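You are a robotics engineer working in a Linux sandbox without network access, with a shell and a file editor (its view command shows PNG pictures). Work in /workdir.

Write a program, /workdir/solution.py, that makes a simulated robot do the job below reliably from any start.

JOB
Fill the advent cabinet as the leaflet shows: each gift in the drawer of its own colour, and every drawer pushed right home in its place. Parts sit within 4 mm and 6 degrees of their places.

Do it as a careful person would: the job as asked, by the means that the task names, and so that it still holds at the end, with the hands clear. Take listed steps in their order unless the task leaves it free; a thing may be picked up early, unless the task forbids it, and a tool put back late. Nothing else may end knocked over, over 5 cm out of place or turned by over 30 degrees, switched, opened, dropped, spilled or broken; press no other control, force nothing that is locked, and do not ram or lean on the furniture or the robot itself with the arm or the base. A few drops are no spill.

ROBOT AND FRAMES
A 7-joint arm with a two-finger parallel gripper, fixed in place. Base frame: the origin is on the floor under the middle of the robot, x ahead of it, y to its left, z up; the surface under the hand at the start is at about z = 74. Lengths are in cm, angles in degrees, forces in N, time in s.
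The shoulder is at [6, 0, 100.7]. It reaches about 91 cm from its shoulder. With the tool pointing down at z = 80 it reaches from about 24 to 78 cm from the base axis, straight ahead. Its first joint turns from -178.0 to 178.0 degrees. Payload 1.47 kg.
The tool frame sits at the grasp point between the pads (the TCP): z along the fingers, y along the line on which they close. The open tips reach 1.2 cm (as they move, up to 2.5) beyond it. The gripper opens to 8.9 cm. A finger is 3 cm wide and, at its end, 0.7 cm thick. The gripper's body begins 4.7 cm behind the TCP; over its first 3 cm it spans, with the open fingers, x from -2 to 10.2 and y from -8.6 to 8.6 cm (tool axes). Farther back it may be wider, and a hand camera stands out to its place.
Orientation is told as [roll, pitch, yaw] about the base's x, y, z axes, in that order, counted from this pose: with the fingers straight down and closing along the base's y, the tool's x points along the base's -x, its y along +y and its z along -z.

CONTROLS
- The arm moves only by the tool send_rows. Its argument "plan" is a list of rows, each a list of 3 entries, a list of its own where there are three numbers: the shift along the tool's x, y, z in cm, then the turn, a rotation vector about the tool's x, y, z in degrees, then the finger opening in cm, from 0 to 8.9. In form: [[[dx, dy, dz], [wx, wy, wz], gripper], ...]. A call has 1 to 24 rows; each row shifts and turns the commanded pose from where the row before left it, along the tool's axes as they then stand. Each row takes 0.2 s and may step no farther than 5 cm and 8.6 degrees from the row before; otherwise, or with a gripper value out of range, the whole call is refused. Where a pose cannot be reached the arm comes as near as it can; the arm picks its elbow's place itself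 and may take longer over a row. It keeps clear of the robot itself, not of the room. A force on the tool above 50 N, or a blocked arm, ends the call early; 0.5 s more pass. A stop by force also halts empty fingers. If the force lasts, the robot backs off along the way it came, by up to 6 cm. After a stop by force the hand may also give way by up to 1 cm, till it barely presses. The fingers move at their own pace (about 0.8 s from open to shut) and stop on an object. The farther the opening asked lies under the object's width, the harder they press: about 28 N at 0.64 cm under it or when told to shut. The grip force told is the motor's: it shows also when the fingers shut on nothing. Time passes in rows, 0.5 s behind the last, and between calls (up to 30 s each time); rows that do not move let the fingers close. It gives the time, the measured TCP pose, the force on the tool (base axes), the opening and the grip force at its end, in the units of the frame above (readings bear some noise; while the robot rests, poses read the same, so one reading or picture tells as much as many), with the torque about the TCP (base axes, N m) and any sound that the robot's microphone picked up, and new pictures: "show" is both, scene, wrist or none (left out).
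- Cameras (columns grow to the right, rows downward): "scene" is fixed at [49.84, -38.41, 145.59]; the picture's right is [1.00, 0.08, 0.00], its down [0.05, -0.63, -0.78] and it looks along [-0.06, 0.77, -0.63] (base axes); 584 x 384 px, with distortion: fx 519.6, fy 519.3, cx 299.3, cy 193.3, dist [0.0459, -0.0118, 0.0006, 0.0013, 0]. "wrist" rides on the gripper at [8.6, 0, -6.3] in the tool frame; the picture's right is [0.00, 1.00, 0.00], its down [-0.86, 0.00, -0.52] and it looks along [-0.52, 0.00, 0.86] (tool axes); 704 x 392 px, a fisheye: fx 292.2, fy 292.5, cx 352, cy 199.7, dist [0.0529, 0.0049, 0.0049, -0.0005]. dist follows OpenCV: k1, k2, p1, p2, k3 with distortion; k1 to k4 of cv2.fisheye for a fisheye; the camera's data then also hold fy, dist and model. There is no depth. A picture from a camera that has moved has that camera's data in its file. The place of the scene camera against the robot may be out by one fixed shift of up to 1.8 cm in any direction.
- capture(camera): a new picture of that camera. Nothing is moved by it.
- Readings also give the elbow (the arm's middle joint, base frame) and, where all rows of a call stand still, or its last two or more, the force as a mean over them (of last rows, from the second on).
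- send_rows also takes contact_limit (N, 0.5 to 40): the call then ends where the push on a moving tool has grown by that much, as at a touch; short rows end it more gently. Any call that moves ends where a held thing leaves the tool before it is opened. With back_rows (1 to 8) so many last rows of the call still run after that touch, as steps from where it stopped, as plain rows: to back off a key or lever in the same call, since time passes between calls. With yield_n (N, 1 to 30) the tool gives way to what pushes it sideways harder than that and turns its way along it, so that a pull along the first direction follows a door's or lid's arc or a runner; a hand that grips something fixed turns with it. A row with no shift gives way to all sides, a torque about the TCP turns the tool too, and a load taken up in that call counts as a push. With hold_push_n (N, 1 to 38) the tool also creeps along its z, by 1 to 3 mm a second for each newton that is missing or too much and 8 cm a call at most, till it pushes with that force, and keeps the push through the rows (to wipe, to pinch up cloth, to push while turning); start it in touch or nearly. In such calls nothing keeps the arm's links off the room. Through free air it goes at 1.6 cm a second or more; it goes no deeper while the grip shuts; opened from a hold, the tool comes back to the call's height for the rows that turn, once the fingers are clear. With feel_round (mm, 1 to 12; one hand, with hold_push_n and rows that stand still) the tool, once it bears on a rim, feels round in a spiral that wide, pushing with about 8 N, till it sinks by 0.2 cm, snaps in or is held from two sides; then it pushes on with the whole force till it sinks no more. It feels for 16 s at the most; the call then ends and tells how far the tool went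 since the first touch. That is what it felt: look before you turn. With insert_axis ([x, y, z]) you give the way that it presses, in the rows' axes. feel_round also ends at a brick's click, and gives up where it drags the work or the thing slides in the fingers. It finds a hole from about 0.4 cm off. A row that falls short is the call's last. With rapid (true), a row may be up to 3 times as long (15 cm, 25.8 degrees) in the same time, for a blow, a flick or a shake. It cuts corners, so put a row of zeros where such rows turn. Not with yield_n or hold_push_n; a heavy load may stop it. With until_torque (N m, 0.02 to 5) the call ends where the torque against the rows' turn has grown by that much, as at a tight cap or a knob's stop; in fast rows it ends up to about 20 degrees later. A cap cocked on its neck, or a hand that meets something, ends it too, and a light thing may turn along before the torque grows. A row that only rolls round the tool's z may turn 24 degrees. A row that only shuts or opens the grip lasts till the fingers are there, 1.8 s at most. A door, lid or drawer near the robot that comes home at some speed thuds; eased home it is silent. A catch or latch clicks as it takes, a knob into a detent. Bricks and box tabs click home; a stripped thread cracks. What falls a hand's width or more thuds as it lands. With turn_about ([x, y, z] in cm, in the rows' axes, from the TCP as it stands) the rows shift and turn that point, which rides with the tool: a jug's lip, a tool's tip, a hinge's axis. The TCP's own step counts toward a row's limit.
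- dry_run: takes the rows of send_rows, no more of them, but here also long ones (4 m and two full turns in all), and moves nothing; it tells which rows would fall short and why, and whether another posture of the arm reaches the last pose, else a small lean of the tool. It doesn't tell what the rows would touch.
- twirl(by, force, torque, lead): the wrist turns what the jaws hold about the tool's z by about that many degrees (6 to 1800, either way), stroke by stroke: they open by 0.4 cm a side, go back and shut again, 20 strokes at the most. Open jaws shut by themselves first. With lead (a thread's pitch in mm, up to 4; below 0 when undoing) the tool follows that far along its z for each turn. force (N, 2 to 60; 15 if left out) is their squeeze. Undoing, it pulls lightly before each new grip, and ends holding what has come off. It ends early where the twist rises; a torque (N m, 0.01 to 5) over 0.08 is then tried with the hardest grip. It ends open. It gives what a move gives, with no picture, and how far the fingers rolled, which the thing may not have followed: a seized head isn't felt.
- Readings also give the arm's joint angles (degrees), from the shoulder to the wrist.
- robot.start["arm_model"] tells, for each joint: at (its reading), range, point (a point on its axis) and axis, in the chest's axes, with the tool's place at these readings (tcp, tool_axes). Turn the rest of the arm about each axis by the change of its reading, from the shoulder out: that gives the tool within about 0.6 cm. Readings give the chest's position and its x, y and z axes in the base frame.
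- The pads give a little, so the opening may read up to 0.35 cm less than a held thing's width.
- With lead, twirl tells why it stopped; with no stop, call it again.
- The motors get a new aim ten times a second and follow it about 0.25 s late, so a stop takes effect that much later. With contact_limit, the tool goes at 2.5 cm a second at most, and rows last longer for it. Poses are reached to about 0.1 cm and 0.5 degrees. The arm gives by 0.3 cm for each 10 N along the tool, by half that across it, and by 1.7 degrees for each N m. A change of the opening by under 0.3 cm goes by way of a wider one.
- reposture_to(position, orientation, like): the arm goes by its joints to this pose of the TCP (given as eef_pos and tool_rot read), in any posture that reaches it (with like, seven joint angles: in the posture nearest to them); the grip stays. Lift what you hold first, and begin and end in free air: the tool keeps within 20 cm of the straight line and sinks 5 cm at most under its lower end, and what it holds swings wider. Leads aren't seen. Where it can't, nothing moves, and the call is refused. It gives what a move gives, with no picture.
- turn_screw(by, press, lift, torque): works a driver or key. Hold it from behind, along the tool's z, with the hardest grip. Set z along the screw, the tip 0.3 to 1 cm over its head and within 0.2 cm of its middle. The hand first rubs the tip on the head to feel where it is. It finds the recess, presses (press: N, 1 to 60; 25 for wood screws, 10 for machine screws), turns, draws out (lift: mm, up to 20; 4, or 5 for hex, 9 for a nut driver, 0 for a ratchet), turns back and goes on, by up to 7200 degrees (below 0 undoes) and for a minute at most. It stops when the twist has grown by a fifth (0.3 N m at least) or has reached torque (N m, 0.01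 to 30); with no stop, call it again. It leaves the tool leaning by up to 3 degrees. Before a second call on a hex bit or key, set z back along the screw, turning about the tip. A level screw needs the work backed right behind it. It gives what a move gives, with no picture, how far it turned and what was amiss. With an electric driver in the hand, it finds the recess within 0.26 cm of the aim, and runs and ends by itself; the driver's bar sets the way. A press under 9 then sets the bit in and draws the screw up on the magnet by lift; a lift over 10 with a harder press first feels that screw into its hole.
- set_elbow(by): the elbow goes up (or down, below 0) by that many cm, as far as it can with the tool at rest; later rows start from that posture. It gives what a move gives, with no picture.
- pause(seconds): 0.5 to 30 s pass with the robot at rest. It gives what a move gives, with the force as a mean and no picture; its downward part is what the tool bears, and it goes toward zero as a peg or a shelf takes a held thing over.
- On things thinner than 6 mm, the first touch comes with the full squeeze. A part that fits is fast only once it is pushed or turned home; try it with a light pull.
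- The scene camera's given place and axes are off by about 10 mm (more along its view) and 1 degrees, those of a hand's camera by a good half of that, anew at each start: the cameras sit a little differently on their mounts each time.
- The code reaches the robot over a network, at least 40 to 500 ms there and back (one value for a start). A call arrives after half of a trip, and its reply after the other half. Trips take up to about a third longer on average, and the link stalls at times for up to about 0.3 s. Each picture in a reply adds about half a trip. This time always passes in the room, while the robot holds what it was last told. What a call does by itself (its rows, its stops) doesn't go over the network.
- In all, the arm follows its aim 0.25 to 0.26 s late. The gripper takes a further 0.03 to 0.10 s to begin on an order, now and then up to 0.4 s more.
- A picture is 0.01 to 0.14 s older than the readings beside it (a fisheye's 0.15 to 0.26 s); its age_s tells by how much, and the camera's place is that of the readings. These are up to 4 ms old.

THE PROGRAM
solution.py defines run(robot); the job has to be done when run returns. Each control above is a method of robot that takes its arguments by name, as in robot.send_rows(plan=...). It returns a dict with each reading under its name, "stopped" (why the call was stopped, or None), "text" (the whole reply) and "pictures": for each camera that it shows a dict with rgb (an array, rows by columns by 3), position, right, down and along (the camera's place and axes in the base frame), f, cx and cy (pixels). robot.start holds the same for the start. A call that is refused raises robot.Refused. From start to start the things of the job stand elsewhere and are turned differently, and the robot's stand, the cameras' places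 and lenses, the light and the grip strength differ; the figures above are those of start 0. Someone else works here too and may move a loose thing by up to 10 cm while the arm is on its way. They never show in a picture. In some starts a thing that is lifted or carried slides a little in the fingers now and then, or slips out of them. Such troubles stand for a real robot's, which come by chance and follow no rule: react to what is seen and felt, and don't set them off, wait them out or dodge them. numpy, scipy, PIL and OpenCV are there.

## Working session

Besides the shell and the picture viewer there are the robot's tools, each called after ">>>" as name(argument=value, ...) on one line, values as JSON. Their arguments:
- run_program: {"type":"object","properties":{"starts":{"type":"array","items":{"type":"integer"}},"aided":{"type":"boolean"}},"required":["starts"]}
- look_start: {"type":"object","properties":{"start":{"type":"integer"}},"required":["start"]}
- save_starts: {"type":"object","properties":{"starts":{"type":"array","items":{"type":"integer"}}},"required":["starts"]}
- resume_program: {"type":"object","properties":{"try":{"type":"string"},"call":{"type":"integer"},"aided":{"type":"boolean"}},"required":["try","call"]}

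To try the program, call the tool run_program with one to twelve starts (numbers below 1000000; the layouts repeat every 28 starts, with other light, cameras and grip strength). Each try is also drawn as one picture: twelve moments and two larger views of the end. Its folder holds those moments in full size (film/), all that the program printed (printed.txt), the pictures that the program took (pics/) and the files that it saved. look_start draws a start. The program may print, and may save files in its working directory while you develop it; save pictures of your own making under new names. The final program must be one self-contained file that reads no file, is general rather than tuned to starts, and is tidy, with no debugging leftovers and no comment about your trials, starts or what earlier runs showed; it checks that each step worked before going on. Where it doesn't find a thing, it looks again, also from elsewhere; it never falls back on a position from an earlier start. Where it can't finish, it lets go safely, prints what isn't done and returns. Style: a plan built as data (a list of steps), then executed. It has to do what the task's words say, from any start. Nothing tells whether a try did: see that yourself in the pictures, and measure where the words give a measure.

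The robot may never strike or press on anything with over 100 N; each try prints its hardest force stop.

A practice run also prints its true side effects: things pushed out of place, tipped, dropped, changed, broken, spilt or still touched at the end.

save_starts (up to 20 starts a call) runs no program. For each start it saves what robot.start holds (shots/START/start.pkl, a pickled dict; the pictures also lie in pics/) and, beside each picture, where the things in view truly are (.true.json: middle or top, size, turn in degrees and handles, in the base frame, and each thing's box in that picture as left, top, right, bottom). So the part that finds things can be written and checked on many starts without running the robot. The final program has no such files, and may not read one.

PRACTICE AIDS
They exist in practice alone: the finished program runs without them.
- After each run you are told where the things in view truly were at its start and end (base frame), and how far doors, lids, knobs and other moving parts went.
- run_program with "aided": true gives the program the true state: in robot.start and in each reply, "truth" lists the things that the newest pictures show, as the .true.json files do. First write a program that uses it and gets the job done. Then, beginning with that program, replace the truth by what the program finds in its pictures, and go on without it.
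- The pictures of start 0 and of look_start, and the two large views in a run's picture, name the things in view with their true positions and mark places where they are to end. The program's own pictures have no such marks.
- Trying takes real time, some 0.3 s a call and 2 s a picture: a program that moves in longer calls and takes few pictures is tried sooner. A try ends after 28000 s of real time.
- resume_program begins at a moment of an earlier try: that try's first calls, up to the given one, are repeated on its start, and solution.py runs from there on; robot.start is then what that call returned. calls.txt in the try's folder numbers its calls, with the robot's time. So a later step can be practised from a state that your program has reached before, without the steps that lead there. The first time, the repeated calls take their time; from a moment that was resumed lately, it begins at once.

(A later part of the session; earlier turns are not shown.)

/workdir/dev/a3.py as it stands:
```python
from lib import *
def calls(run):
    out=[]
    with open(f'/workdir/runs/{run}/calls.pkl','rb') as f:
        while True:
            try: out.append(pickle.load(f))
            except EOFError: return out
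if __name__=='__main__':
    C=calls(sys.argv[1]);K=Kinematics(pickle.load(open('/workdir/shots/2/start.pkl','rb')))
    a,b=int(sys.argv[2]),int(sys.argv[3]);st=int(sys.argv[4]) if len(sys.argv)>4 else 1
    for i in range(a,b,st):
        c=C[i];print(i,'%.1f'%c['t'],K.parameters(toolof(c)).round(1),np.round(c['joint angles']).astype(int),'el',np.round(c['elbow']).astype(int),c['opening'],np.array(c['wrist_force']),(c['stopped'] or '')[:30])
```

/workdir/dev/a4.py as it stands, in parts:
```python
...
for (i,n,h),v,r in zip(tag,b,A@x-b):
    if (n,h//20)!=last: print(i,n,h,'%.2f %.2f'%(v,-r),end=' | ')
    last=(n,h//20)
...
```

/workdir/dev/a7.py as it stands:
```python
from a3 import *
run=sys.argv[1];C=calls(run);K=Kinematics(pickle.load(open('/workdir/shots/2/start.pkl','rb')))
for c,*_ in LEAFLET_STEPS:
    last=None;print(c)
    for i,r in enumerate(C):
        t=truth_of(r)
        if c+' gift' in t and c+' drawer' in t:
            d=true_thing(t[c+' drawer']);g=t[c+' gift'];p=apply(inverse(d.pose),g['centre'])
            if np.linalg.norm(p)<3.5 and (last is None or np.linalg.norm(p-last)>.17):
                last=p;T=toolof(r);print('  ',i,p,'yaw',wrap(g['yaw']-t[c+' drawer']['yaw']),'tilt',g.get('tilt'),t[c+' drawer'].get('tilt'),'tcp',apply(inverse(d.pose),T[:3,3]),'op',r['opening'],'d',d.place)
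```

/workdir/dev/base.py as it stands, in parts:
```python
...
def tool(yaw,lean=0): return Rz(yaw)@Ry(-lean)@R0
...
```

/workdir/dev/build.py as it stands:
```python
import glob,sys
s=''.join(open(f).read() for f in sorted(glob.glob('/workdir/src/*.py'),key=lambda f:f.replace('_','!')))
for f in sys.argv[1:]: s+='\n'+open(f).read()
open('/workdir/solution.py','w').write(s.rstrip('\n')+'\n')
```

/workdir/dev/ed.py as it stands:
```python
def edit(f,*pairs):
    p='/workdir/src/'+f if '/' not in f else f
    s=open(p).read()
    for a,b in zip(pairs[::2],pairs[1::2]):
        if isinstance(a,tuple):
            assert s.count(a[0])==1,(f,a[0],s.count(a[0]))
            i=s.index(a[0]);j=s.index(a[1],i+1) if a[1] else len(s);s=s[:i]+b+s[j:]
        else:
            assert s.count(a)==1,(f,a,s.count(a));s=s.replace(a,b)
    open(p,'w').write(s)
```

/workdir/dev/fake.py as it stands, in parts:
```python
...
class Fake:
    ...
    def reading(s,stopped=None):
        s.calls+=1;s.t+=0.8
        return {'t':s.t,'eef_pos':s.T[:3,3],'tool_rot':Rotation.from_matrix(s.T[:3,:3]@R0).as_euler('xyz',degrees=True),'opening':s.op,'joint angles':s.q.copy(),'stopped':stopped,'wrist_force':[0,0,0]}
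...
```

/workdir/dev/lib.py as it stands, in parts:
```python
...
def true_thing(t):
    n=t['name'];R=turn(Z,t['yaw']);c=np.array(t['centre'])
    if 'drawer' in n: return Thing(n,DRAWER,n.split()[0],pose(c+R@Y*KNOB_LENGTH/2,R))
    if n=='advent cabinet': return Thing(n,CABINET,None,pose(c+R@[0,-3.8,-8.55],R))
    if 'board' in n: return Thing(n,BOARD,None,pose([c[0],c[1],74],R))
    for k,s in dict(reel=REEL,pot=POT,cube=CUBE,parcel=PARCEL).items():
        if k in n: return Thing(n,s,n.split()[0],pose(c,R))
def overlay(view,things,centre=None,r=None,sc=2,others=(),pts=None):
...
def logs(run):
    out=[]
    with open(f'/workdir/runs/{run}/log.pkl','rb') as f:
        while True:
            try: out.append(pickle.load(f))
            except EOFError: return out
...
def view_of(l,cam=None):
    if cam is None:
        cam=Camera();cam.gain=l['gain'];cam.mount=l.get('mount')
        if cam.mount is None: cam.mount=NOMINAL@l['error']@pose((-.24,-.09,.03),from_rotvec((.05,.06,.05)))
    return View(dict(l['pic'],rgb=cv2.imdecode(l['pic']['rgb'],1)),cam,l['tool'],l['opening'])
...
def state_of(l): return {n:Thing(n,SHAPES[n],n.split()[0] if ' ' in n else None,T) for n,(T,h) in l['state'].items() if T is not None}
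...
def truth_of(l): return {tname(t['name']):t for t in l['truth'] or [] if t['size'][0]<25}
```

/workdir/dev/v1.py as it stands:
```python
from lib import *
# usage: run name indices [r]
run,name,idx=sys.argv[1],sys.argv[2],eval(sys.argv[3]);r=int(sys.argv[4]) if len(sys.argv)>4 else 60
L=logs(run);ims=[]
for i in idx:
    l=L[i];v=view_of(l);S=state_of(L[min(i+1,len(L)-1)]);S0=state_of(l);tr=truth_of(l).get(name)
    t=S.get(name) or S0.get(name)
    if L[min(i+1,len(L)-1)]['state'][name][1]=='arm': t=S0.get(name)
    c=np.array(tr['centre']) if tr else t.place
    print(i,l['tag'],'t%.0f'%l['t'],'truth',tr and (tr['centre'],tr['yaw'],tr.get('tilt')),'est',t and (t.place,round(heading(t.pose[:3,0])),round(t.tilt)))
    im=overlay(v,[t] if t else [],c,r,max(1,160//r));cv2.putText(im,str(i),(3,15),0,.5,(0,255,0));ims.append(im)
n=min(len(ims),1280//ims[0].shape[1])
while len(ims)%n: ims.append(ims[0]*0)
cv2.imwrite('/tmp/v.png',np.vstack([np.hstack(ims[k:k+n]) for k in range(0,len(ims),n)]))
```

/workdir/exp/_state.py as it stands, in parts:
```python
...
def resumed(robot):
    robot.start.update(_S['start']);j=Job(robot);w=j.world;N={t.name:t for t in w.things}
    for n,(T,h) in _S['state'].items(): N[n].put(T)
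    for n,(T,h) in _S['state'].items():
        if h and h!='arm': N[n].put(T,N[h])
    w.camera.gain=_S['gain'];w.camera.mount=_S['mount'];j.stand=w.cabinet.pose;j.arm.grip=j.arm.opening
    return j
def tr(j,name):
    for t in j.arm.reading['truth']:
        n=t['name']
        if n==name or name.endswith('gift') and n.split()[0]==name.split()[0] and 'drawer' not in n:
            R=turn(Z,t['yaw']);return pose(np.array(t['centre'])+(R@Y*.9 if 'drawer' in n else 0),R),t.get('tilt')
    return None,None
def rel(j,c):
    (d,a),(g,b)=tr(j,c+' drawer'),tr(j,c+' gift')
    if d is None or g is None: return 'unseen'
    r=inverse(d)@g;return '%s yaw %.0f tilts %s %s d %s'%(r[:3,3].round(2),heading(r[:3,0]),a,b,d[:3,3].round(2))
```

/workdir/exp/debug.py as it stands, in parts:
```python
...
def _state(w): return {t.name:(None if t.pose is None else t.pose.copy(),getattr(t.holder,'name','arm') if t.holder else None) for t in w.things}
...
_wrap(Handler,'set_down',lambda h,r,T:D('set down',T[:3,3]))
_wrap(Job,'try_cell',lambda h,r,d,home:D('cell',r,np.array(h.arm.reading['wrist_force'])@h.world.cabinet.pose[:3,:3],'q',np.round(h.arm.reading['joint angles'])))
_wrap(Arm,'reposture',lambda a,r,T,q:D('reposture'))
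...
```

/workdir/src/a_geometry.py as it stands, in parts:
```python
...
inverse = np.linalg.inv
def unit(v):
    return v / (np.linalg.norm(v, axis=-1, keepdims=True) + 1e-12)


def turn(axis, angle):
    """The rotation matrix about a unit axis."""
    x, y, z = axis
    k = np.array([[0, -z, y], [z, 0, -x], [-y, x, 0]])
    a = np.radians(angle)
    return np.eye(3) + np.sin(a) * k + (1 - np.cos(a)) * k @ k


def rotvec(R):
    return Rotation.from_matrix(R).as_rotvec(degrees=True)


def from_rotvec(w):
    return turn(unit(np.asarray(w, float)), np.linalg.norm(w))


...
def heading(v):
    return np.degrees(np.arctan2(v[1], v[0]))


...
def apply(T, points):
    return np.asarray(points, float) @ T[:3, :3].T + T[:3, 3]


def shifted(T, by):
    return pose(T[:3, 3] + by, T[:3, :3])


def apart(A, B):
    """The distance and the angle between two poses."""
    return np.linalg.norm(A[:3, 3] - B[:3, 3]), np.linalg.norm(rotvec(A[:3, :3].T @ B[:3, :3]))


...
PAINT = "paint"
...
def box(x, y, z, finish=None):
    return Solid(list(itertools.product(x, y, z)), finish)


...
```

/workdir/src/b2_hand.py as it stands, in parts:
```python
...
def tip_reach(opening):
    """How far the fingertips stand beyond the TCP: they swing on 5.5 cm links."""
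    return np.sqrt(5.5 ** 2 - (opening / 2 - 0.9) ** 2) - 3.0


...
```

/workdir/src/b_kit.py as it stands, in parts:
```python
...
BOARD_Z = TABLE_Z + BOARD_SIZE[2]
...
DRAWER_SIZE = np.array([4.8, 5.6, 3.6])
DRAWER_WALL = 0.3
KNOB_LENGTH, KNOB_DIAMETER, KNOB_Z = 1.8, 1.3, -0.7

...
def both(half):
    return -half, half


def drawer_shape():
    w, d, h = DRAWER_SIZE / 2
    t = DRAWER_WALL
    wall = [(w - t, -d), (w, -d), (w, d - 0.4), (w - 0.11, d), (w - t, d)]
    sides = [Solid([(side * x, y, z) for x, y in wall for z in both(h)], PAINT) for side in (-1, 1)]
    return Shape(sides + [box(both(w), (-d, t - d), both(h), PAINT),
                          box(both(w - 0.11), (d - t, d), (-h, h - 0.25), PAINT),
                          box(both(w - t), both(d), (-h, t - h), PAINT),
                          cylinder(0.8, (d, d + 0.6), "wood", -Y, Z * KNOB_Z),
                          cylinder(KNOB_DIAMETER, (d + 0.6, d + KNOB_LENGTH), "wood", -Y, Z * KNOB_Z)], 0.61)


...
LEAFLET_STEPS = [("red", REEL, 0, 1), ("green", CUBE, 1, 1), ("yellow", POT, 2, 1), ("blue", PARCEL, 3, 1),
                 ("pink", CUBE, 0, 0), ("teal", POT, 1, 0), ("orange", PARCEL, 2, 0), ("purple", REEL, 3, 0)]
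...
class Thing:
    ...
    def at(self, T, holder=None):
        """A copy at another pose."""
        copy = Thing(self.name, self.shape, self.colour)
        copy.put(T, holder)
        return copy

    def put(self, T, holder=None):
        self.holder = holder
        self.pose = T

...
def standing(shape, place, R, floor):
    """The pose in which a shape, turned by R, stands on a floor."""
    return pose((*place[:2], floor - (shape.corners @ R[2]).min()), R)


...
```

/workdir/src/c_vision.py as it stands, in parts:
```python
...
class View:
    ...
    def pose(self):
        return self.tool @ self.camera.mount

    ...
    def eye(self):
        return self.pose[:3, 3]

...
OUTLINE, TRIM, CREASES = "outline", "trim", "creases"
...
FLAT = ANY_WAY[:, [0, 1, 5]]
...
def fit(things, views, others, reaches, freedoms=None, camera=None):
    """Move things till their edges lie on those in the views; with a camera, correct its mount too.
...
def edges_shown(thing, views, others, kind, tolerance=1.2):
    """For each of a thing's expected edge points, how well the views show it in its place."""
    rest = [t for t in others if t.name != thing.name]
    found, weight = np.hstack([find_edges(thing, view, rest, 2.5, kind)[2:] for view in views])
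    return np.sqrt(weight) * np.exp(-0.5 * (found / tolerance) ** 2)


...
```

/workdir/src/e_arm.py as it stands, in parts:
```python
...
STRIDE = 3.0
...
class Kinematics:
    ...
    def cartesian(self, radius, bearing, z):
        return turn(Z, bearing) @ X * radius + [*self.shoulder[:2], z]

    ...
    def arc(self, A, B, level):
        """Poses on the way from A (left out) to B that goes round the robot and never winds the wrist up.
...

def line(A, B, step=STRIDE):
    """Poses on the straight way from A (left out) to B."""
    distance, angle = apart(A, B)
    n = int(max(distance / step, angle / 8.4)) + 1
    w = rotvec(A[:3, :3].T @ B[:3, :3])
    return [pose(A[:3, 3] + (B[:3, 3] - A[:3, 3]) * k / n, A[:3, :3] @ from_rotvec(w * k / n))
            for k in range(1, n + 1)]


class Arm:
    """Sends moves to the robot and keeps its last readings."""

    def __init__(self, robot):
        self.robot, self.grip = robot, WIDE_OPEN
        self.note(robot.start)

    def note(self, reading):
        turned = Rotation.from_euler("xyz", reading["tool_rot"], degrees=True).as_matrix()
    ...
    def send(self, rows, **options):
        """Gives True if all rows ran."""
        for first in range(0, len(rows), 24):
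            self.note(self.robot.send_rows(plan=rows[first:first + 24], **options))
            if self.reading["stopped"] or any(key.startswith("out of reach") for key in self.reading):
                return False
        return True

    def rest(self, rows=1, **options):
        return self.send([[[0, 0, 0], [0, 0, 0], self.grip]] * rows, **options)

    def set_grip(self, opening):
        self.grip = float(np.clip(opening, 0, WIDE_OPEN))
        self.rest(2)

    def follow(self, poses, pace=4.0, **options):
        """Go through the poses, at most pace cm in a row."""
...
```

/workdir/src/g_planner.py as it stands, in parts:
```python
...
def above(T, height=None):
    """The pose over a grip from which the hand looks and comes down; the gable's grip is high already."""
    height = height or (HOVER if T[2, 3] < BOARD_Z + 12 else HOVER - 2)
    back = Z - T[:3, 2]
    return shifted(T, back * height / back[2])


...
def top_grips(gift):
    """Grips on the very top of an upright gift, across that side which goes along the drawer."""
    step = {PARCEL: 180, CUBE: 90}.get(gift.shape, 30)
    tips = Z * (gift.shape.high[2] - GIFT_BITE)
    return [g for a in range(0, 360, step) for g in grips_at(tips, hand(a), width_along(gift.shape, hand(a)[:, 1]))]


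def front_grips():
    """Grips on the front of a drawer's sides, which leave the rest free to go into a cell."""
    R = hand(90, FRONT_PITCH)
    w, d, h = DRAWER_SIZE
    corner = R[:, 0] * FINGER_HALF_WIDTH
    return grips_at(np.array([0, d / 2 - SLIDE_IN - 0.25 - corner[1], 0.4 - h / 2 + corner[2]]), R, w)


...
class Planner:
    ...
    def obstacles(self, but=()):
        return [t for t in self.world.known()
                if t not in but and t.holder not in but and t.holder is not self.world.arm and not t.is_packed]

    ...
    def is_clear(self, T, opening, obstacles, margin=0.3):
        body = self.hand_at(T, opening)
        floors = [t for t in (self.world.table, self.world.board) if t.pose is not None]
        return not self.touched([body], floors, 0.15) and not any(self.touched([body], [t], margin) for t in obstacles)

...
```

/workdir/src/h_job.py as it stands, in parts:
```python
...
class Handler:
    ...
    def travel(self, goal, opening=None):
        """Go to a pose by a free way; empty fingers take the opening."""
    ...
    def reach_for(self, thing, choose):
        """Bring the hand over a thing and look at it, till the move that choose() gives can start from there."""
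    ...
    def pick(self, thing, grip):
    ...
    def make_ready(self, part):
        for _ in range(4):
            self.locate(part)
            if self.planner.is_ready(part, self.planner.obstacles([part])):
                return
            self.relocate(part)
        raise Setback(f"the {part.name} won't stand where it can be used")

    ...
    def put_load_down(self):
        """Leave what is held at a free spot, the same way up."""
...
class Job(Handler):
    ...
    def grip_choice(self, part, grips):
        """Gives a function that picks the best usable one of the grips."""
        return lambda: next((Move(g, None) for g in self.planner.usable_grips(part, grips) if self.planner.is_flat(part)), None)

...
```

```bash
cd /workdir/dev; cat > p1.py <<'E'
from ed import edit
edit('e_arm.py',
('''def line(A, B''','''class Arm:'''),
'''def between(A, B, share):
    return pose(A[:3, 3] + (B[:3, 3] - A[:3, 3]) * share, A[:3, :3] @ from_rotvec(rotvec(A[:3, :3].T @ B[:3, :3]) * share))


def line(A, B, step=STRIDE):
    """Poses on the straight way from A (left out) to B."""
    distance, angle = apart(A, B)
    n = int(max(distance / step, angle / 8.4)) + 1
    return [between(A, B, k / n) for k in range(1, n + 1)]


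def eased(start, poses, gain):
    """A way timed so that it starts and ends softly: a row is at most gain cm longer or shorter than the last."""
    way = [start, *poses]
    marks = np.cumsum([0] + [max(distance, angle / 3, 1e-6) for distance, angle in map(apart, way, poses)])
    n = int(max(np.pi * np.sqrt(marks[-1] / 2 / gain), marks[-1] * np.pi / 2 / 2.7)) + 1
    places = np.interp(marks[-1] * (1 - np.cos(np.pi * np.arange(1, n) / n)) / 2, marks, range(len(way)))
    return [between(way[int(p)], way[int(p) + 1], p % 1) for p in places] + [way[-1]]


''')
E
python p1.py
cat > ../exp/e3.py <<'E'
np.set_printoptions(precision=2,suppress=True,linewidth=200)
def run(robot):
    j=resumed(robot);arm=j.arm;w=j.world;d=w.drawers['red'];K=j.kinematics
    d.put(tr(j,'red drawer')[0]);grip=front_grips()[0]
    j.travel(above(d.pose@grip.pose),grip.opening);arm.rest(show='wrist');print(rel(j,'red'));j.pick(d,grip);print('picked',rel(j,'red'))
    def go(P,gain):
        E=eased(arm.pose,K.arc(arm.pose,P,True),gain);arm.follow(E,5);print(gain,len(E),'t%.0f'%arm.reading['t'],rel(j,'red'))
    go(shifted(arm.pose,Z*16),.3);arm.rest(show='wrist');H=arm.pose
    G=pose(K.cartesian(52,45,H[2,3]),turn(Z,70)@H[:3,:3])
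    for gain in (.25,.25,.6):
        for P in (G,H): go(P,gain)
    for a in (0,3,6):
        arm.follow([H@pose(R=turn(Y,-a))]);print('tilt',a,rel(j,'red'));arm.robot.pause(seconds=6);arm.rest();print('   later',rel(j,'red'))
    arm.follow([H]);j.put_load_down()
    for c,z0,spot in (('yellow',2.0,(49,24)),('purple',1.8,(46,84))):
        gift=w.gifts[c];j.make_ready(gift);m,_=j.reach_for(gift,j.grip_choice(gift,top_grips(gift)));R=(gift.pose@m.grip.pose)[:3,:3]
        for bite,fall in [(.7,1.4)]*4+[(.35,1.0)]*4:
            P,t=tr(j,c+' gift')
            if t: print('tilt',t);break
            T=pose([*P[:2,3],BOARD_Z+z0-bite+tip_reach(2.5)],R);arm.grip=3.6
            if not j.planner.is_clear(T,3.6,j.planner.obstacles([gift])): print('not clear');break
            arm.follow([shifted(T,Z*1.5),T],1.5);arm.set_grip(0);arm.follow([shifted(T,Z*fall)],.7);A=tr(j,c+' gift')
            arm.set_grip(arm.opening+.5);B=tr(j,c+' gift');print(c,bite,(B[0]-A[0])[:3,3]@R,A[1],B[1],arm.opening)
        arm.follow([shifted(arm.pose,Z*5)]);gift.put(pose(tr(j,c+' gift')[0][:3,3]))
E
python build.py ../exp/_state.py ../exp/e3.py
```

```text
(no output)
```

>>> resume_program(try="011_start2", call=55, aided=true)

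```text
start 2: the program ran to its end; ended at 414 s after 131 calls; force stops 0; side effects: none; picture: runs/014_start2/film.png
truly, at the start (base frame, cm): advent cabinet middle [40.6, 50.5, 83.5], turned -45.0 degrees; red drawer middle [24.5, 59.1, 76.7], turned -45.0 degrees; red ribbon reel middle [21.1, 41.4, 75.8], turned 29.0 degrees; green drawer middle [38.7, 25.9, 76.7], turned 127.0 degrees; green ink cube middle [51.3, 52.2, 74.9], turned -145.0 degrees; yellow drawer middle [61.1, 25.7, 76.5], turned 91.0 degrees; yellow glitter pot middle [30.3, 44.5, 75.9], turned 72.0 degrees; blue drawer middle [7.5, 55.9, 76.7], turned 80.0 degrees; blue tiny parcel middle [35.1, 32.5, 75.8], turned -160.0 degrees; pink drawer middle [44.1, 17.9, 76.7], turned 179.0 degrees; pink ink cube middle [15.0, 39.1, 75.3], turned 46.0 degrees; teal drawer middle [18.3, 65.3, 76.7], turned -45.0 degrees; teal glitter pot middle [15.5, 71.1, 75.0], turned 5.0 degrees; orange drawer middle [18.2, 49.1, 76.7], turned 56.0 degrees; orange tiny parcel middle [39.7, 34.6, 75.8], turned 50.0 degrees; purple drawer middle [54.1, 35.7, 76.7], turned 134.0 degrees
truly, at the end (base frame, cm): advent cabinet middle [39.1, 49.0, 83.5], turned -45.0 degrees; red drawer middle [49.2, 25.1, 76.7], turned -19.0 degrees; red ribbon reel middle [49.6, 25.3, 76.2], turned 137.0 degrees; green drawer middle [38.7, 25.9, 76.7], turned 127.0 degrees; green ink cube middle [51.3, 52.2, 74.9], turned -145.0 degrees; yellow drawer middle [61.1, 25.7, 76.5], turned 92.0 degrees; yellow glitter pot middle [26.9, 39.7, 75.9], turned 50.0 degrees; blue drawer middle [7.5, 55.9, 76.7], turned 80.0 degrees; blue tiny parcel middle [35.1, 32.5, 75.8], turned -160.0 degrees; pink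 drawer middle [44.1, 17.9, 76.7], turned 179.0 degrees; pink ink cube middle [15.0, 39.1, 75.3], turned 46.0 degrees; teal drawer middle [18.3, 65.3, 76.7], turned -45.0 degrees; teal glitter pot middle [15.5, 71.1, 75.0], turned 5.0 degrees; orange drawer middle [18.2, 49.1, 76.7], turned 56.0 degrees; orange tiny parcel middle [39.7, 34.6, 75.8], turned 50.0 degrees; purple drawer middle [54.1, 35.7, 76.7], turned 134.0 degrees
[ 0.28 -0.62 -0.5 ] yaw 156 tilts 0 0 d [25.14 59.74 76.7 ]
picked [ 0.35 -0.55 -0.5 ] yaw 156 tilts 0 0 d [25.14 59.84 78.5 ]
0.3 17 t159 [ 0.35 -0.55 -0.5 ] yaw 156 tilts 0 0 d [25.14 59.74 94.6 ]
0.25 24 t166 [ 0.71 -0.57 -0.5 ] yaw 156 tilts 0 0 d [41.52 39.72 94.5 ]
0.25 24 t172 [ 0.28 -0.62 -0.5 ] yaw 156 tilts 0 0 d [25.04 59.74 94.5 ]
0.25 24 t177 [ 0.57 -0.62 -0.5 ] yaw 155 tilts 0 0 d [41.42 39.72 94.4 ]
0.25 24 t183 [ 0.28 -0.62 -0.5 ] yaw 157 tilts 0 0 d [25.14 59.64 94.7 ]
0.6 17 t187 [ 0.8  -0.61 -0.5 ] yaw 155 tilts 0 0 d [41.42 39.52 94.4 ]
0.6 17 t192 [ 0.28 -0.62 -0.5 ] yaw 157 tilts 0 0 d [25.24 59.84 94.4 ]
tilt 0 [ 0.28 -0.62 -0.5 ] yaw 156 tilts 0 0 d [25.04 59.74 94.4 ]
   later [ 0.28 -0.62 -0.5 ] yaw 156 tilts 0 0 d [25.04 59.74 94.4 ]
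tilt 3 [ 0.21 -0.55 -0.5 ] yaw 156 tilts 4 4 d [25.04 59.54 94.3 ]
   later [ 0.21 -0.55 -0.6 ] yaw 157 tilts 3 3 d [25.04 59.54 94.4 ]
tilt 6 [ 0.28 -0.62 -0.5 ] yaw 157 tilts 6 6 d [24.94 59.54 94.2 ]
   later [ 0.28 -0.62 -0.6 ] yaw 157 tilts 6 6 d [24.94 59.54 94.3 ]
yellow 0.7 [0.  0.  1.5] 1 0 2.9
yellow 0.7 [0.  0.  1.1] 0 0 2.95
yellow 0.7 [ 0.11 -0.09  1.2 ] 1 0 2.92
yellow 0.7 [-0.01  0.1   1.3 ] 0 0 2.95
yellow 0.35 [0. 0. 1.] 0 0 2.91
yellow 0.35 [0.  0.  0.9] 0 0 2.91
yellow 0.35 [0.  0.  0.9] 0 0 2.9
yellow 0.35 [0. 0. 0.] 0 0 0.41
purple 0.7 [0.  0.  1.5] 0 0 3.03
purple 0.7 [0.14 0.03 1.5 ] 0 0 3.03
purple 0.7 [0.  0.  1.3] 0 0 3.05
purple 0.7 [0.  0.  1.4] 0 0 3.05
purple 0.35 [0.05 0.08 1.1 ] 1 0 3.05
purple 0.35 [-0.08  0.05  1.1 ] 0 0 3.03
purple 0.35 [0.  0.  1.1] 0 0 3.05
purple 0.35 [0.  0.  1.1] 0 0 3.05
```

```bash
cd /workdir/dev; cat > ../exp/e3.py <<'E'
np.set_printoptions(precision=2,suppress=True,linewidth=200)
def run(robot):
    j=resumed(robot);arm=j.arm;w=j.world;d=w.drawers['red'];K=j.kinematics;ims=[]
    d.put(tr(j,'red drawer')[0]);grip=front_grips()[0]
    j.travel(above(d.pose@grip.pose),grip.opening);arm.rest(show='wrist');print(rel(j,'red'));j.pick(d,grip);print('picked',rel(j,'red'))
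    def say(tag):
        b=inverse(arm.pose);print(tag,rel(j,'red'),'| in tool',apply(b,tr(j,'red drawer')[0][:3,3]),apply(b,tr(j,'red gift')[0][:3,3]),np.round(arm.joints))
    def go(P,gain):
        E=eased(arm.pose,K.arc(arm.pose,P,True),gain);arm.follow(E,5);say(gain);arm.rest(show='wrist');say('pic');ims.append(arm.reading['pictures']['wrist']['rgb'][130:370,252:452,::-1])
    go(shifted(arm.pose,Z*16),.3);H=arm.pose
    G=pose(K.cartesian(52,45,H[2,3]),turn(Z,70)@H[:3,:3])
    for P,gain in ((G,.25),(H,.25),(G,.1),(H,.1),(pose(G[:3,3],H[:3,:3]),.25)): go(P,gain)
    cv2.imwrite('strip.png',np.hstack(ims))
E
python build.py ../exp/_state.py ../exp/e3.py
```

```text
(no output)
```

>>> resume_program(try="011_start2", call=55, aided=true)

```text
start 2: the program ran to its end; ended at 203 s after 22 calls; force stops 0; side effects: drawer is still touched; picture: runs/015_start2/film.png
truly, at the start (base frame, cm): advent cabinet middle [40.6, 50.5, 83.5], turned -45.0 degrees; red drawer middle [24.5, 59.1, 76.7], turned -45.0 degrees; red ribbon reel middle [21.1, 41.4, 75.8], turned 29.0 degrees; green drawer middle [38.7, 25.9, 76.7], turned 127.0 degrees; green ink cube middle [51.3, 52.2, 74.9], turned -145.0 degrees; yellow drawer middle [61.1, 25.7, 76.5], turned 91.0 degrees; yellow glitter pot middle [30.3, 44.5, 75.9], turned 72.0 degrees; blue drawer middle [7.5, 55.9, 76.7], turned 80.0 degrees; blue tiny parcel middle [35.1, 32.5, 75.8], turned -160.0 degrees; pink drawer middle [44.1, 17.9, 76.7], turned 179.0 degrees; pink ink cube middle [15.0, 39.1, 75.3], turned 46.0 degrees; teal drawer middle [18.3, 65.3, 76.7], turned -45.0 degrees; teal glitter pot middle [15.5, 71.1, 75.0], turned 5.0 degrees; orange drawer middle [18.2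, 49.1, 76.7], turned 56.0 degrees; orange tiny parcel middle [39.7, 34.6, 75.8], turned 50.0 degrees; purple drawer middle [54.1, 35.7, 76.7], turned 134.0 degrees
truly, at the end (base frame, cm): advent cabinet middle [39.1, 49.0, 83.5], turned -45.0 degrees; red drawer middle [44.4, 38.3, 94.4], turned -45.0 degrees; red ribbon reel middle [44.8, 38.3, 93.9], turned 111.0 degrees; green drawer middle [38.7, 25.9, 76.7], turned 127.0 degrees; green ink cube middle [51.3, 52.2, 74.9], turned -145.0 degrees; yellow drawer middle [61.1, 25.7, 76.5], turned 91.0 degrees; yellow glitter pot middle [30.3, 44.5, 75.9], turned 72.0 degrees; blue drawer middle [7.5, 55.9, 76.7], turned 80.0 degrees; blue tiny parcel middle [35.1, 32.5, 75.8], turned -160.0 degrees; pink drawer middle [44.1, 17.9, 76.7], turned 179.0 degrees; pink ink cube middle [15.0, 39.1, 75.3], turned 46.0 degrees; teal drawer middle [18.3, 65.3, 76.7], turned -45.0 degrees; teal glitter pot middle [15.5, 71.1, 75.0], turned 5.0 degrees; orange drawer middle [18.2, 49.1, 76.7], turned 56.0 degrees; orange tiny parcel middle [39.7, 34.6, 75.8], turned 50.0 degrees; purple drawer middle [54.1, 35.7, 76.7], turned 134.0 degrees
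[ 0.28 -0.62 -0.5 ] yaw 156 tilts 0 0 d [25.14 59.74 76.7 ]
picked [ 0.28 -0.62 -0.5 ] yaw 156 tilts 0 0 d [25.14 59.74 78.6 ]
0.3 [ 0.28 -0.62 -0.5 ] yaw 156 tilts 0 0 d [25.14 59.74 94.5 ] | in tool [2.14 0.   2.72] [1.36 0.28 2.85] [ 85.  10.  -9. 115. -27.  31.  52.]
pic [ 0.28 -0.62 -0.5 ] yaw 156 tilts 0 0 d [25.14 59.74 94.4 ] | in tool [ 2.11 -0.    2.79] [1.33 0.28 2.92] [ 85.  10.  -9. 115. -27.  31.  52.]
0.25 [ 0.66 -0.66 -0.5 ] yaw 155 tilts 0 0 d [41.42 39.62 94.5 ] | in tool [ 2.07 -0.03  2.77] [1.25 0.63 2.88] [  47.    7.  -13.  115.   37.   59. -101.]
pic [ 0.62 -0.53 -0.5 ] yaw 155 tilts 0 0 d [41.42 39.62 94.5 ] | in tool [ 2.05 -0.02  2.77] [1.35 0.6  2.94] [  47.    7.  -13.  115.   37.   59. -101.]
0.25 [ 0.22 -0.55 -0.5 ] yaw 156 tilts 0 0 d [24.93 59.55 94.4 ] | in tool [2.09 0.01 2.7 ] [1.37 0.24 2.86] [ 85.  10.  -9. 116. -26.  31.  51.]
pic [ 0.29 -0.48 -0.5 ] yaw 156 tilts 0 0 d [24.93 59.65 94.3 ] | in tool [ 2.04 -0.03  2.76] [1.38 0.27 2.96] [ 85.  10.  -9. 116. -26.  31.  51.]
0.1 [ 0.35 -0.62 -0.5 ] yaw 155 tilts 0 0 d [41.42 39.62 94.5 ] | in tool [2.07 0.01 2.74] [1.28 0.36 2.87] [  47.    7.  -14.  115.   36.   59. -100.]
pic [ 0.39 -0.53 -0.5 ] yaw 155 tilts 0 0 d [41.42 39.62 94.5 ] | in tool [2.05 0.01 2.75] [1.34 0.4  2.92] [  47.    7.  -14.  115.   36.   59. -100.]
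0.1 [ 0.22 -0.55 -0.5 ] yaw 155 tilts 0 0 d [24.93 59.55 94.5 ] | in tool [ 2.03 -0.01  2.74] [1.3  0.22 2.91] [ 84.  10.  -8. 116. -27.  31.  52.]
pic [ 0.22 -0.55 -0.5 ] yaw 155 tilts 0 0 d [24.93 59.55 94.5 ] | in tool [ 2.04 -0.01  2.74] [1.32 0.22 2.91] [ 84.  10.  -8. 116. -27.  31.  52.]
0.25 [ 0.28 -0.62 -0.5 ] yaw 156 tilts 0 0 d [45.04 38.94 94.4 ] | in tool [2.08 0.01 2.78] [1.3  0.29 2.91] [ 65.  -6. -20. 137.  -4.  19.   3.]
pic [ 0.28 -0.62 -0.5 ] yaw 156 tilts 0 0 d [45.04 38.94 94.4 ] | in tool [2.12 0.03 2.77] [1.34 0.31 2.9 ] [ 65.  -6. -20. 137.  -4.  19.   3.]
```

View /workdir/runs/015_start2/strip.png

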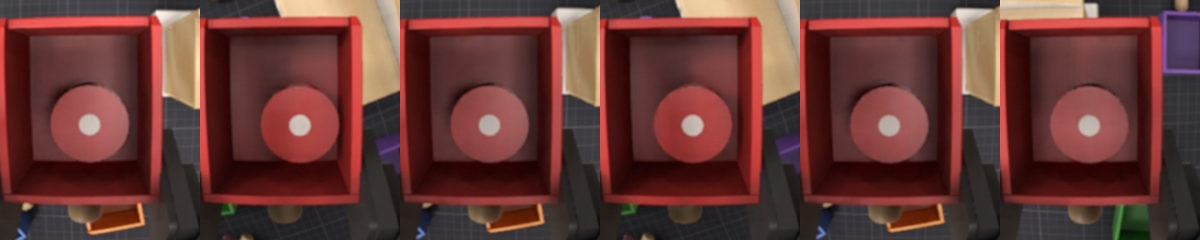

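```bash
cd /workdir/dev; python - <<'E' | head -70
from a3 import *
C=calls('011_start2')
for c,i0 in (('red',75),('green',143),('yellow',256),('blue',338),('pink',448),('teal',545),('orange',612),('purple',686)):
    out=[]
    for i in range(i0+1,i0+12):
        t=truth_of(C[i]);d=t.get(c+' drawer');cab=t.get('cabinet')
        if d and cab:
            p=apply(inverse(true_thing(cab).pose),true_thing(d).place);out.append('%.1f/%.1f t%d o%.1f'%(p[1],p[2],d.get('tilt',0),C[i]['opening']))
    print(c,' | '.join(out))
for i in (70,100,200,300,400,500,600,700): print(truth_of(C[i]).get('cabinet',{}).get('centre'),truth_of(C[i]).get('cabinet',{}).get('yaw'),end=' ')
E
```

```text
red -3.1/9.8 t1 o4.8 | -2.1/9.6 t1 o4.8 | 0.3/9.8 t2 o4.8 | 0.2/9.5 t4 o5.6 | 0.2/9.5 t4 o5.7 | 0.2/9.5 t4 o2.1 | 0.2/9.5 t4 o2.1 | 0.2/9.5 t4 o2.1 | 2.4/9.5 t0 o2.1 | 3.0/9.5 t0 o2.1 | 3.0/9.5 t0 o2.1
green -3.2/9.8 t2 o4.8 | -2.2/9.6 t2 o4.8 | 0.7/9.6 t2 o4.8 | 0.6/9.5 t0 o5.6 | 0.6/9.5 t0 o5.6 | 0.6/9.5 t0 o2.1 | 0.6/9.5 t0 o2.1 | 2.3/9.5 t0 o2.1 | 3.0/9.5 t0 o2.1 | 2.9/9.5 t0 o2.1 | 2.9/9.5 t0 o2.1
yellow -2.0/9.6 t2 o4.8 | 0.7/9.6 t2 o4.8 | 0.7/9.5 t0 o5.6 | 0.7/9.5 t0 o5.6 | 0.7/9.5 t0 o2.1 | 0.7/9.5 t0 o2.1 | 2.2/9.5 t0 o2.1 | 2.9/9.5 t0 o2.1 | 2.9/9.5 t0 o2.1 | 2.9/9.5 t0 o2.1 | 2.9/9.5 t0 o2.1
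blue -3.1/9.6 t2 o4.8 | -2.1/9.6 t1 o4.8 | 0.3/9.8 t2 o4.8 | 0.1/9.5 t4 o5.6 | 0.1/9.5 t4 o5.6 | 0.1/9.5 t4 o2.1 | 0.1/9.5 t4 o2.1 | 1.9/9.5 t0 o2.1 | 2.9/9.5 t0 o2.1 | 2.9/9.5 t0 o2.1 | 2.9/9.5 t0 o2.1
pink -3.2/5.5 t2 o4.8 | -2.2/5.3 t1 o4.8 | 0.6/5.5 t1 o4.8 | 0.6/5.3 t0 o5.6 | 0.6/5.3 t0 o5.6 | 0.6/5.3 t0 o2.1 | 0.6/5.3 t0 o2.1 | 2.4/5.3 t0 o2.1 | 3.0/5.3 t0 o2.1 | 3.0/5.3 t0 o2.1 | 3.0/5.3 t0 o2.1
teal -3.1/5.5 t2 o4.8 | -2.1/5.5 t1 o4.8 | 0.6/5.5 t1 o4.8 | 0.4/5.3 t3 o5.6 | 0.4/5.3 t3 o5.6 | 0.4/5.3 t3 o2.1 | 0.4/5.3 t3 o2.1 | 0.4/5.3 t3 o2.1 | 2.3/5.3 t0 o2.1 | 3.0/5.3 t0 o2.1 | 3.0/5.3 t0 o2.1
orange -3.2/5.5 t2 o4.8 | -2.1/5.5 t2 o4.8 | 0.6/5.5 t2 o4.8 | 0.5/5.3 t0 o5.6 | 0.5/5.3 t0 o5.6 | 0.5/5.3 t0 o2.1 | 0.5/5.3 t0 o2.1 | 2.5/5.3 t0 o2.1 | 3.0/5.3 t0 o2.1 | 3.0/5.3 t0 o2.1 | 3.0/5.3 t0 o2.1
purple -2.2/5.5 t4 o4.8 | 0.5/5.5 t3 o4.8 | 0.5/5.3 t0 o5.6 | 0.5/5.3 t0 o5.6 | 0.5/5.3 t0 o2.1 | 0.5/5.3 t0 o2.1 | 2.2/5.3 t0 o2.1 | 2.9/5.3 t0 o2.1 | 2.9/5.3 t0 o2.1 | 2.9/5.3 t0 o2.1 | 2.9/5.3 t0 o2.1
[39.1, 49.0, 83.5] -45.0 [39.1, 49.0, 83.5] -45.0 [39.1, 49.0, 83.5] -45.0 [39.1, 49.0, 83.5] -45.0 [39.3, 49.1, 83.5] -44.0 [39.3, 49.1, 83.5] -44.0 [39.3, 49.1, 83.5] -44.0 [39.3, 49.1, 83.5] -44.0 
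```

```bash
cd /workdir/dev; cat > ../exp/e3.py <<'E'
np.set_printoptions(precision=2,suppress=True,linewidth=200)
def run(robot):
    j=resumed(robot);arm=j.arm;rng=np.random.default_rng(0);H=arm.pose@pose((0,0,-4));C=arm.pose.copy();E=[]
    for k in range(36):
        T=H@pose(rng.normal(size=3)*(1.5 if k%3==0 else .1),from_rotvec(rng.normal(size=3)*(2 if k%3==0 else 0)))
        rows=[]
        for P in line(C,T,1.0 if k<18 else .3):
            s=inverse(C)@P;rows.append([s[:3,3].tolist(),rotvec(s[:3,:3]).tolist(),arm.grip]);C=P
        arm.send(rows,**({'contact_limit':5} if k>=27 else {}));e=inverse(C)@arm.pose;E.append(np.r_[e[:3,3],rotvec(e[:3,:3])])
        if k%3==0:
            arm.rest();e=inverse(C)@arm.pose;print(k,E[-1],'rest',np.r_[e[:3,3],rotvec(e[:3,:3])])
    print(np.std(E,0),np.std(np.diff(E,axis=0),0))
E
python build.py ../exp/_state.py ../exp/e3.py
```

```text
(no output)
```

>>> resume_program(try="011_start2", call=55)

```text
start 2: the program ran to its end; ended at 213 s after 48 calls; force stops 0; side effects: none; picture: runs/016_start2/film.png
truly, at the start (base frame, cm): advent cabinet middle [40.6, 50.5, 83.5], turned -45.0 degrees; red drawer middle [24.5, 59.1, 76.7], turned -45.0 degrees; red ribbon reel middle [21.1, 41.4, 75.8], turned 29.0 degrees; green drawer middle [38.7, 25.9, 76.7], turned 127.0 degrees; green ink cube middle [51.3, 52.2, 74.9], turned -145.0 degrees; yellow drawer middle [61.1, 25.7, 76.5], turned 91.0 degrees; yellow glitter pot middle [30.3, 44.5, 75.9], turned 72.0 degrees; blue drawer middle [7.5, 55.9, 76.7], turned 80.0 degrees; blue tiny parcel middle [35.1, 32.5, 75.8], turned -160.0 degrees; pink drawer middle [44.1, 17.9, 76.7], turned 179.0 degrees; pink ink cube middle [15.0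, 39.1, 75.3], turned 46.0 degrees; teal drawer middle [18.3, 65.3, 76.7], turned -45.0 degrees; teal glitter pot middle [15.5, 71.1, 75.0], turned 5.0 degrees; orange drawer middle [18.2, 49.1, 76.7], turned 56.0 degrees; orange tiny parcel middle [39.7, 34.6, 75.8], turned 50.0 degrees; purple drawer middle [54.1, 35.7, 76.7], turned 134.0 degrees
truly, at the end (base frame, cm): advent cabinet middle [39.1, 49.0, 83.5], turned -45.0 degrees; red drawer middle [24.5, 59.1, 76.7], turned -45.0 degrees; red ribbon reel middle [24.9, 59.1, 76.2], turned 111.0 degrees; green drawer middle [38.7, 25.9, 76.7], turned 127.0 degrees; green ink cube middle [51.3, 52.2, 74.9], turned -145.0 degrees; yellow drawer middle [61.1, 25.7, 76.5], turned 91.0 degrees; yellow glitter pot middle [30.3, 44.5, 75.9], turned 72.0 degrees; blue drawer middle [7.5, 55.9, 76.7], turned 80.0 degrees; blue tiny parcel middle [35.1, 32.5, 75.8], turned -160.0 degrees; pink drawer middle [44.1, 17.9, 76.7], turned 179.0 degrees; pink ink cube middle [15.0, 39.1, 75.3], turned 46.0 degrees; teal drawer middle [18.3, 65.3, 76.7], turned -45.0 degrees; teal glitter pot middle [15.5, 71.1, 75.0], turned 5.0 degrees; orange drawer middle [18.2, 49.1, 76.7], turned 56.0 degrees; orange tiny parcel middle [39.7, 34.6, 75.8], turned 50.0 degrees; purple drawer middle [54.1, 35.7, 76.7], turned 134.0 degrees
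0 [0.1  0.11 0.11 0.   0.17 0.28] rest [0.1  0.11 0.16 0.   0.17 0.28]
3 [ 0.04  0.11  0.01  0.08 -0.24  0.34] rest [ 0.06  0.09 -0.01 -0.02 -0.14  0.33]
6 [0.1  0.08 0.1  0.3  0.21 0.32] rest [0.13 0.05 0.05 0.3  0.21 0.32]
9 [-0.05  0.07  0.05  0.4   0.17  0.44] rest [-0.07  0.08 -0.05  0.2   0.17  0.44]
12 [0.08 0.16 0.05 0.27 0.18 0.01] rest [ 0.02  0.15 -0.01  0.27  0.18  0.01]
15 [ 0.06  0.14  0.05  0.06 -0.14  0.24] rest [ 0.05  0.12  0.05  0.06 -0.14  0.24]
18 [0.11 0.14 0.06 0.08 0.35 0.19] rest [0.12 0.14 0.07 0.08 0.35 0.19]
21 [-0.05  0.01  0.11  0.28 -0.03  0.22] rest [-0.05  0.02  0.1   0.28 -0.03  0.22]
24 [-0.04  0.21  0.16  0.16  0.2   0.13] rest [-0.04  0.21  0.16  0.16  0.2   0.13]
27 [ 0.03  0.17  0.26  0.3  -0.07  0.17] rest [ 0.02  0.17  0.22  0.3  -0.07  0.17]
30 [0.1  0.11 0.13 0.21 0.27 0.26] rest [0.11 0.12 0.13 0.21 0.27 0.26]
33 [ 0.03  0.21  0.17  0.39 -0.01  0.3 ] rest [ 0.06  0.19  0.17  0.39 -0.01  0.3 ]
[0.06 0.06 0.07 0.12 0.18 0.14] [0.07 0.08 0.07 0.15 0.2  0.17]
```

```bash
cd /workdir
cd dev; cat > p1.py <<'E'
from ed import edit
edit('b_kit.py',"DRAWER_WALL = 0.3\n","DRAWER_WALL, DRAWER_FLOOR = 0.3, 0.4\n","box(both(w - t), both(d), (-h, t - h), PAINT)","box(both(w - t), both(d), (-h, DRAWER_FLOOR - h), PAINT)")
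E
python p1.py; cat > t9.py <<'E'
from lib import *
def seat(gift,x=0,y=0): return standing(gift.shape,(x,y),np.eye(3),DRAWER_FLOOR-DRAWER_SIZE[2]/2)
def find_packed(gift,drawer,view,others):
    R=drawer.pose[:3,:3];freedom=np.kron(np.eye(2),R)@FLAT;out=[]
    for x,y in itertools.product((-.45,0,.45),(-.8,-.4,0,.4,.8)):
        o=gift.at(drawer.pose@seat(gift,x,y),drawer);fit([o],[view],others,[7,4,3],[freedom])
        s=[edges_shown(o,[view],others,k) for k in (OUTLINE,CREASES)]
        out.append((np.concatenate(s).sum()/(sum(map(len,s))+5),o.offset))
    return sorted(out,key=lambda o:-o[0])
ims=[]
for run in sys.argv[1:]:
  L=logs(run)
  for k,l in enumerate(L[:-1]):
    if not('inspect' in l['tag'] or 'try_cell' in l['tag']): continue
    v=view_of(l);S=state_of(l);tr=truth_of(l)
    for c,*_ in LEAFLET_STEPS:
        d,g=S.get(c+' drawer'),S.get(c+' gift');h=l['state'][c+' drawer'][1]
        if d is None or g is None or h=='cabinet' or d.tilt>15 or np.linalg.norm((d.place-v.tool[:3,3])[:2])>6 or c+' drawer' not in tr: continue
        if h!='arm' and np.linalg.norm(true_thing(tr[c+' drawer']).place-d.place)>1: continue
        inside=l['state'][c+' gift'][1]==c+' drawer'
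        if h=='arm':
            d.pose=v.tool@inverse(l['tool'])@d.pose;ray=unit(d.place-v.eye);cl=v.tool[:3,1];tw=[[*cl,0,0,0],[*np.cross(cl,ray),0,0,0],[*ray,0,0,0],[0,0,0,*cl]];fit([d],[v],[],[16,10,8,5,3,3],[np.transpose(tw)])
        else: fit([d],[v],[],[12,8,4,3],[FLAT])
        t0=time.time();o=find_packed(g,d,v,[d]);s,T=o[0];second=next((q for q,P in o if np.linalg.norm((P-T)[:2,3])>.25),0)
        true=apply(inverse(true_thing(tr[c+' drawer']).pose),tr[c+' gift']['centre']) if inside and c+' gift' in tr else None
        print(k,c,'in' if inside else '--',h,'%.2f %.2f'%(s,second),T[:2,3],round(heading(T[:3,0])),None if true is None else T[:2,3]-true[:2],'%.1fs'%(time.time()-t0))
        if inside: ims.append(overlay(v,[g.at(d.pose@T)],d.place,80,1,[d]))
while len(ims)%8: ims.append(ims[0]*0)
cv2.imwrite('/tmp/v.png',np.vstack([np.hstack(ims[k:k+8]) for k in range(0,len(ims),8)]))
E
OMP_NUM_THREADS=1 python t9.py 011_start2 | head -60
```

```text
10 red -- None 0.44 0.40 [-0.23  0.33] -8 None 0.3s
11 red in None 0.75 0.45 [ 0.06 -0.49] 0 [ 0.06 -0.01] 0.3sTraceback (most recent call last):
  File "/workdir/dev/t9.py", line 27, in <module>
    if inside: ims.append(overlay(v,[g.at(d.pose@T)],d.place,80,1,[d]))
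                          ~~~~~~~^^^^^^^^^^^^^^^^^^^^^^^^^^^^^^^^^^^^^
  File "/workdir/dev/lib.py", line 32, in overlay
    dot(visible_edges(t,view,[o for o in others if o.name!=t.name],kind)[0],col)
        ~~~~~~~~~~~~~^^^^^^^^^^^^^^^^^^^^^^^^^^^^^^^^^^^^^^^^^^^^^^^^^^^
  File "<string>", line 509, in visible_edges
    return umr_minimum(a, axis, None, out, keepdims, initial, where)
ValueError: zero-size array to reduction operation minimum which has no identity
```

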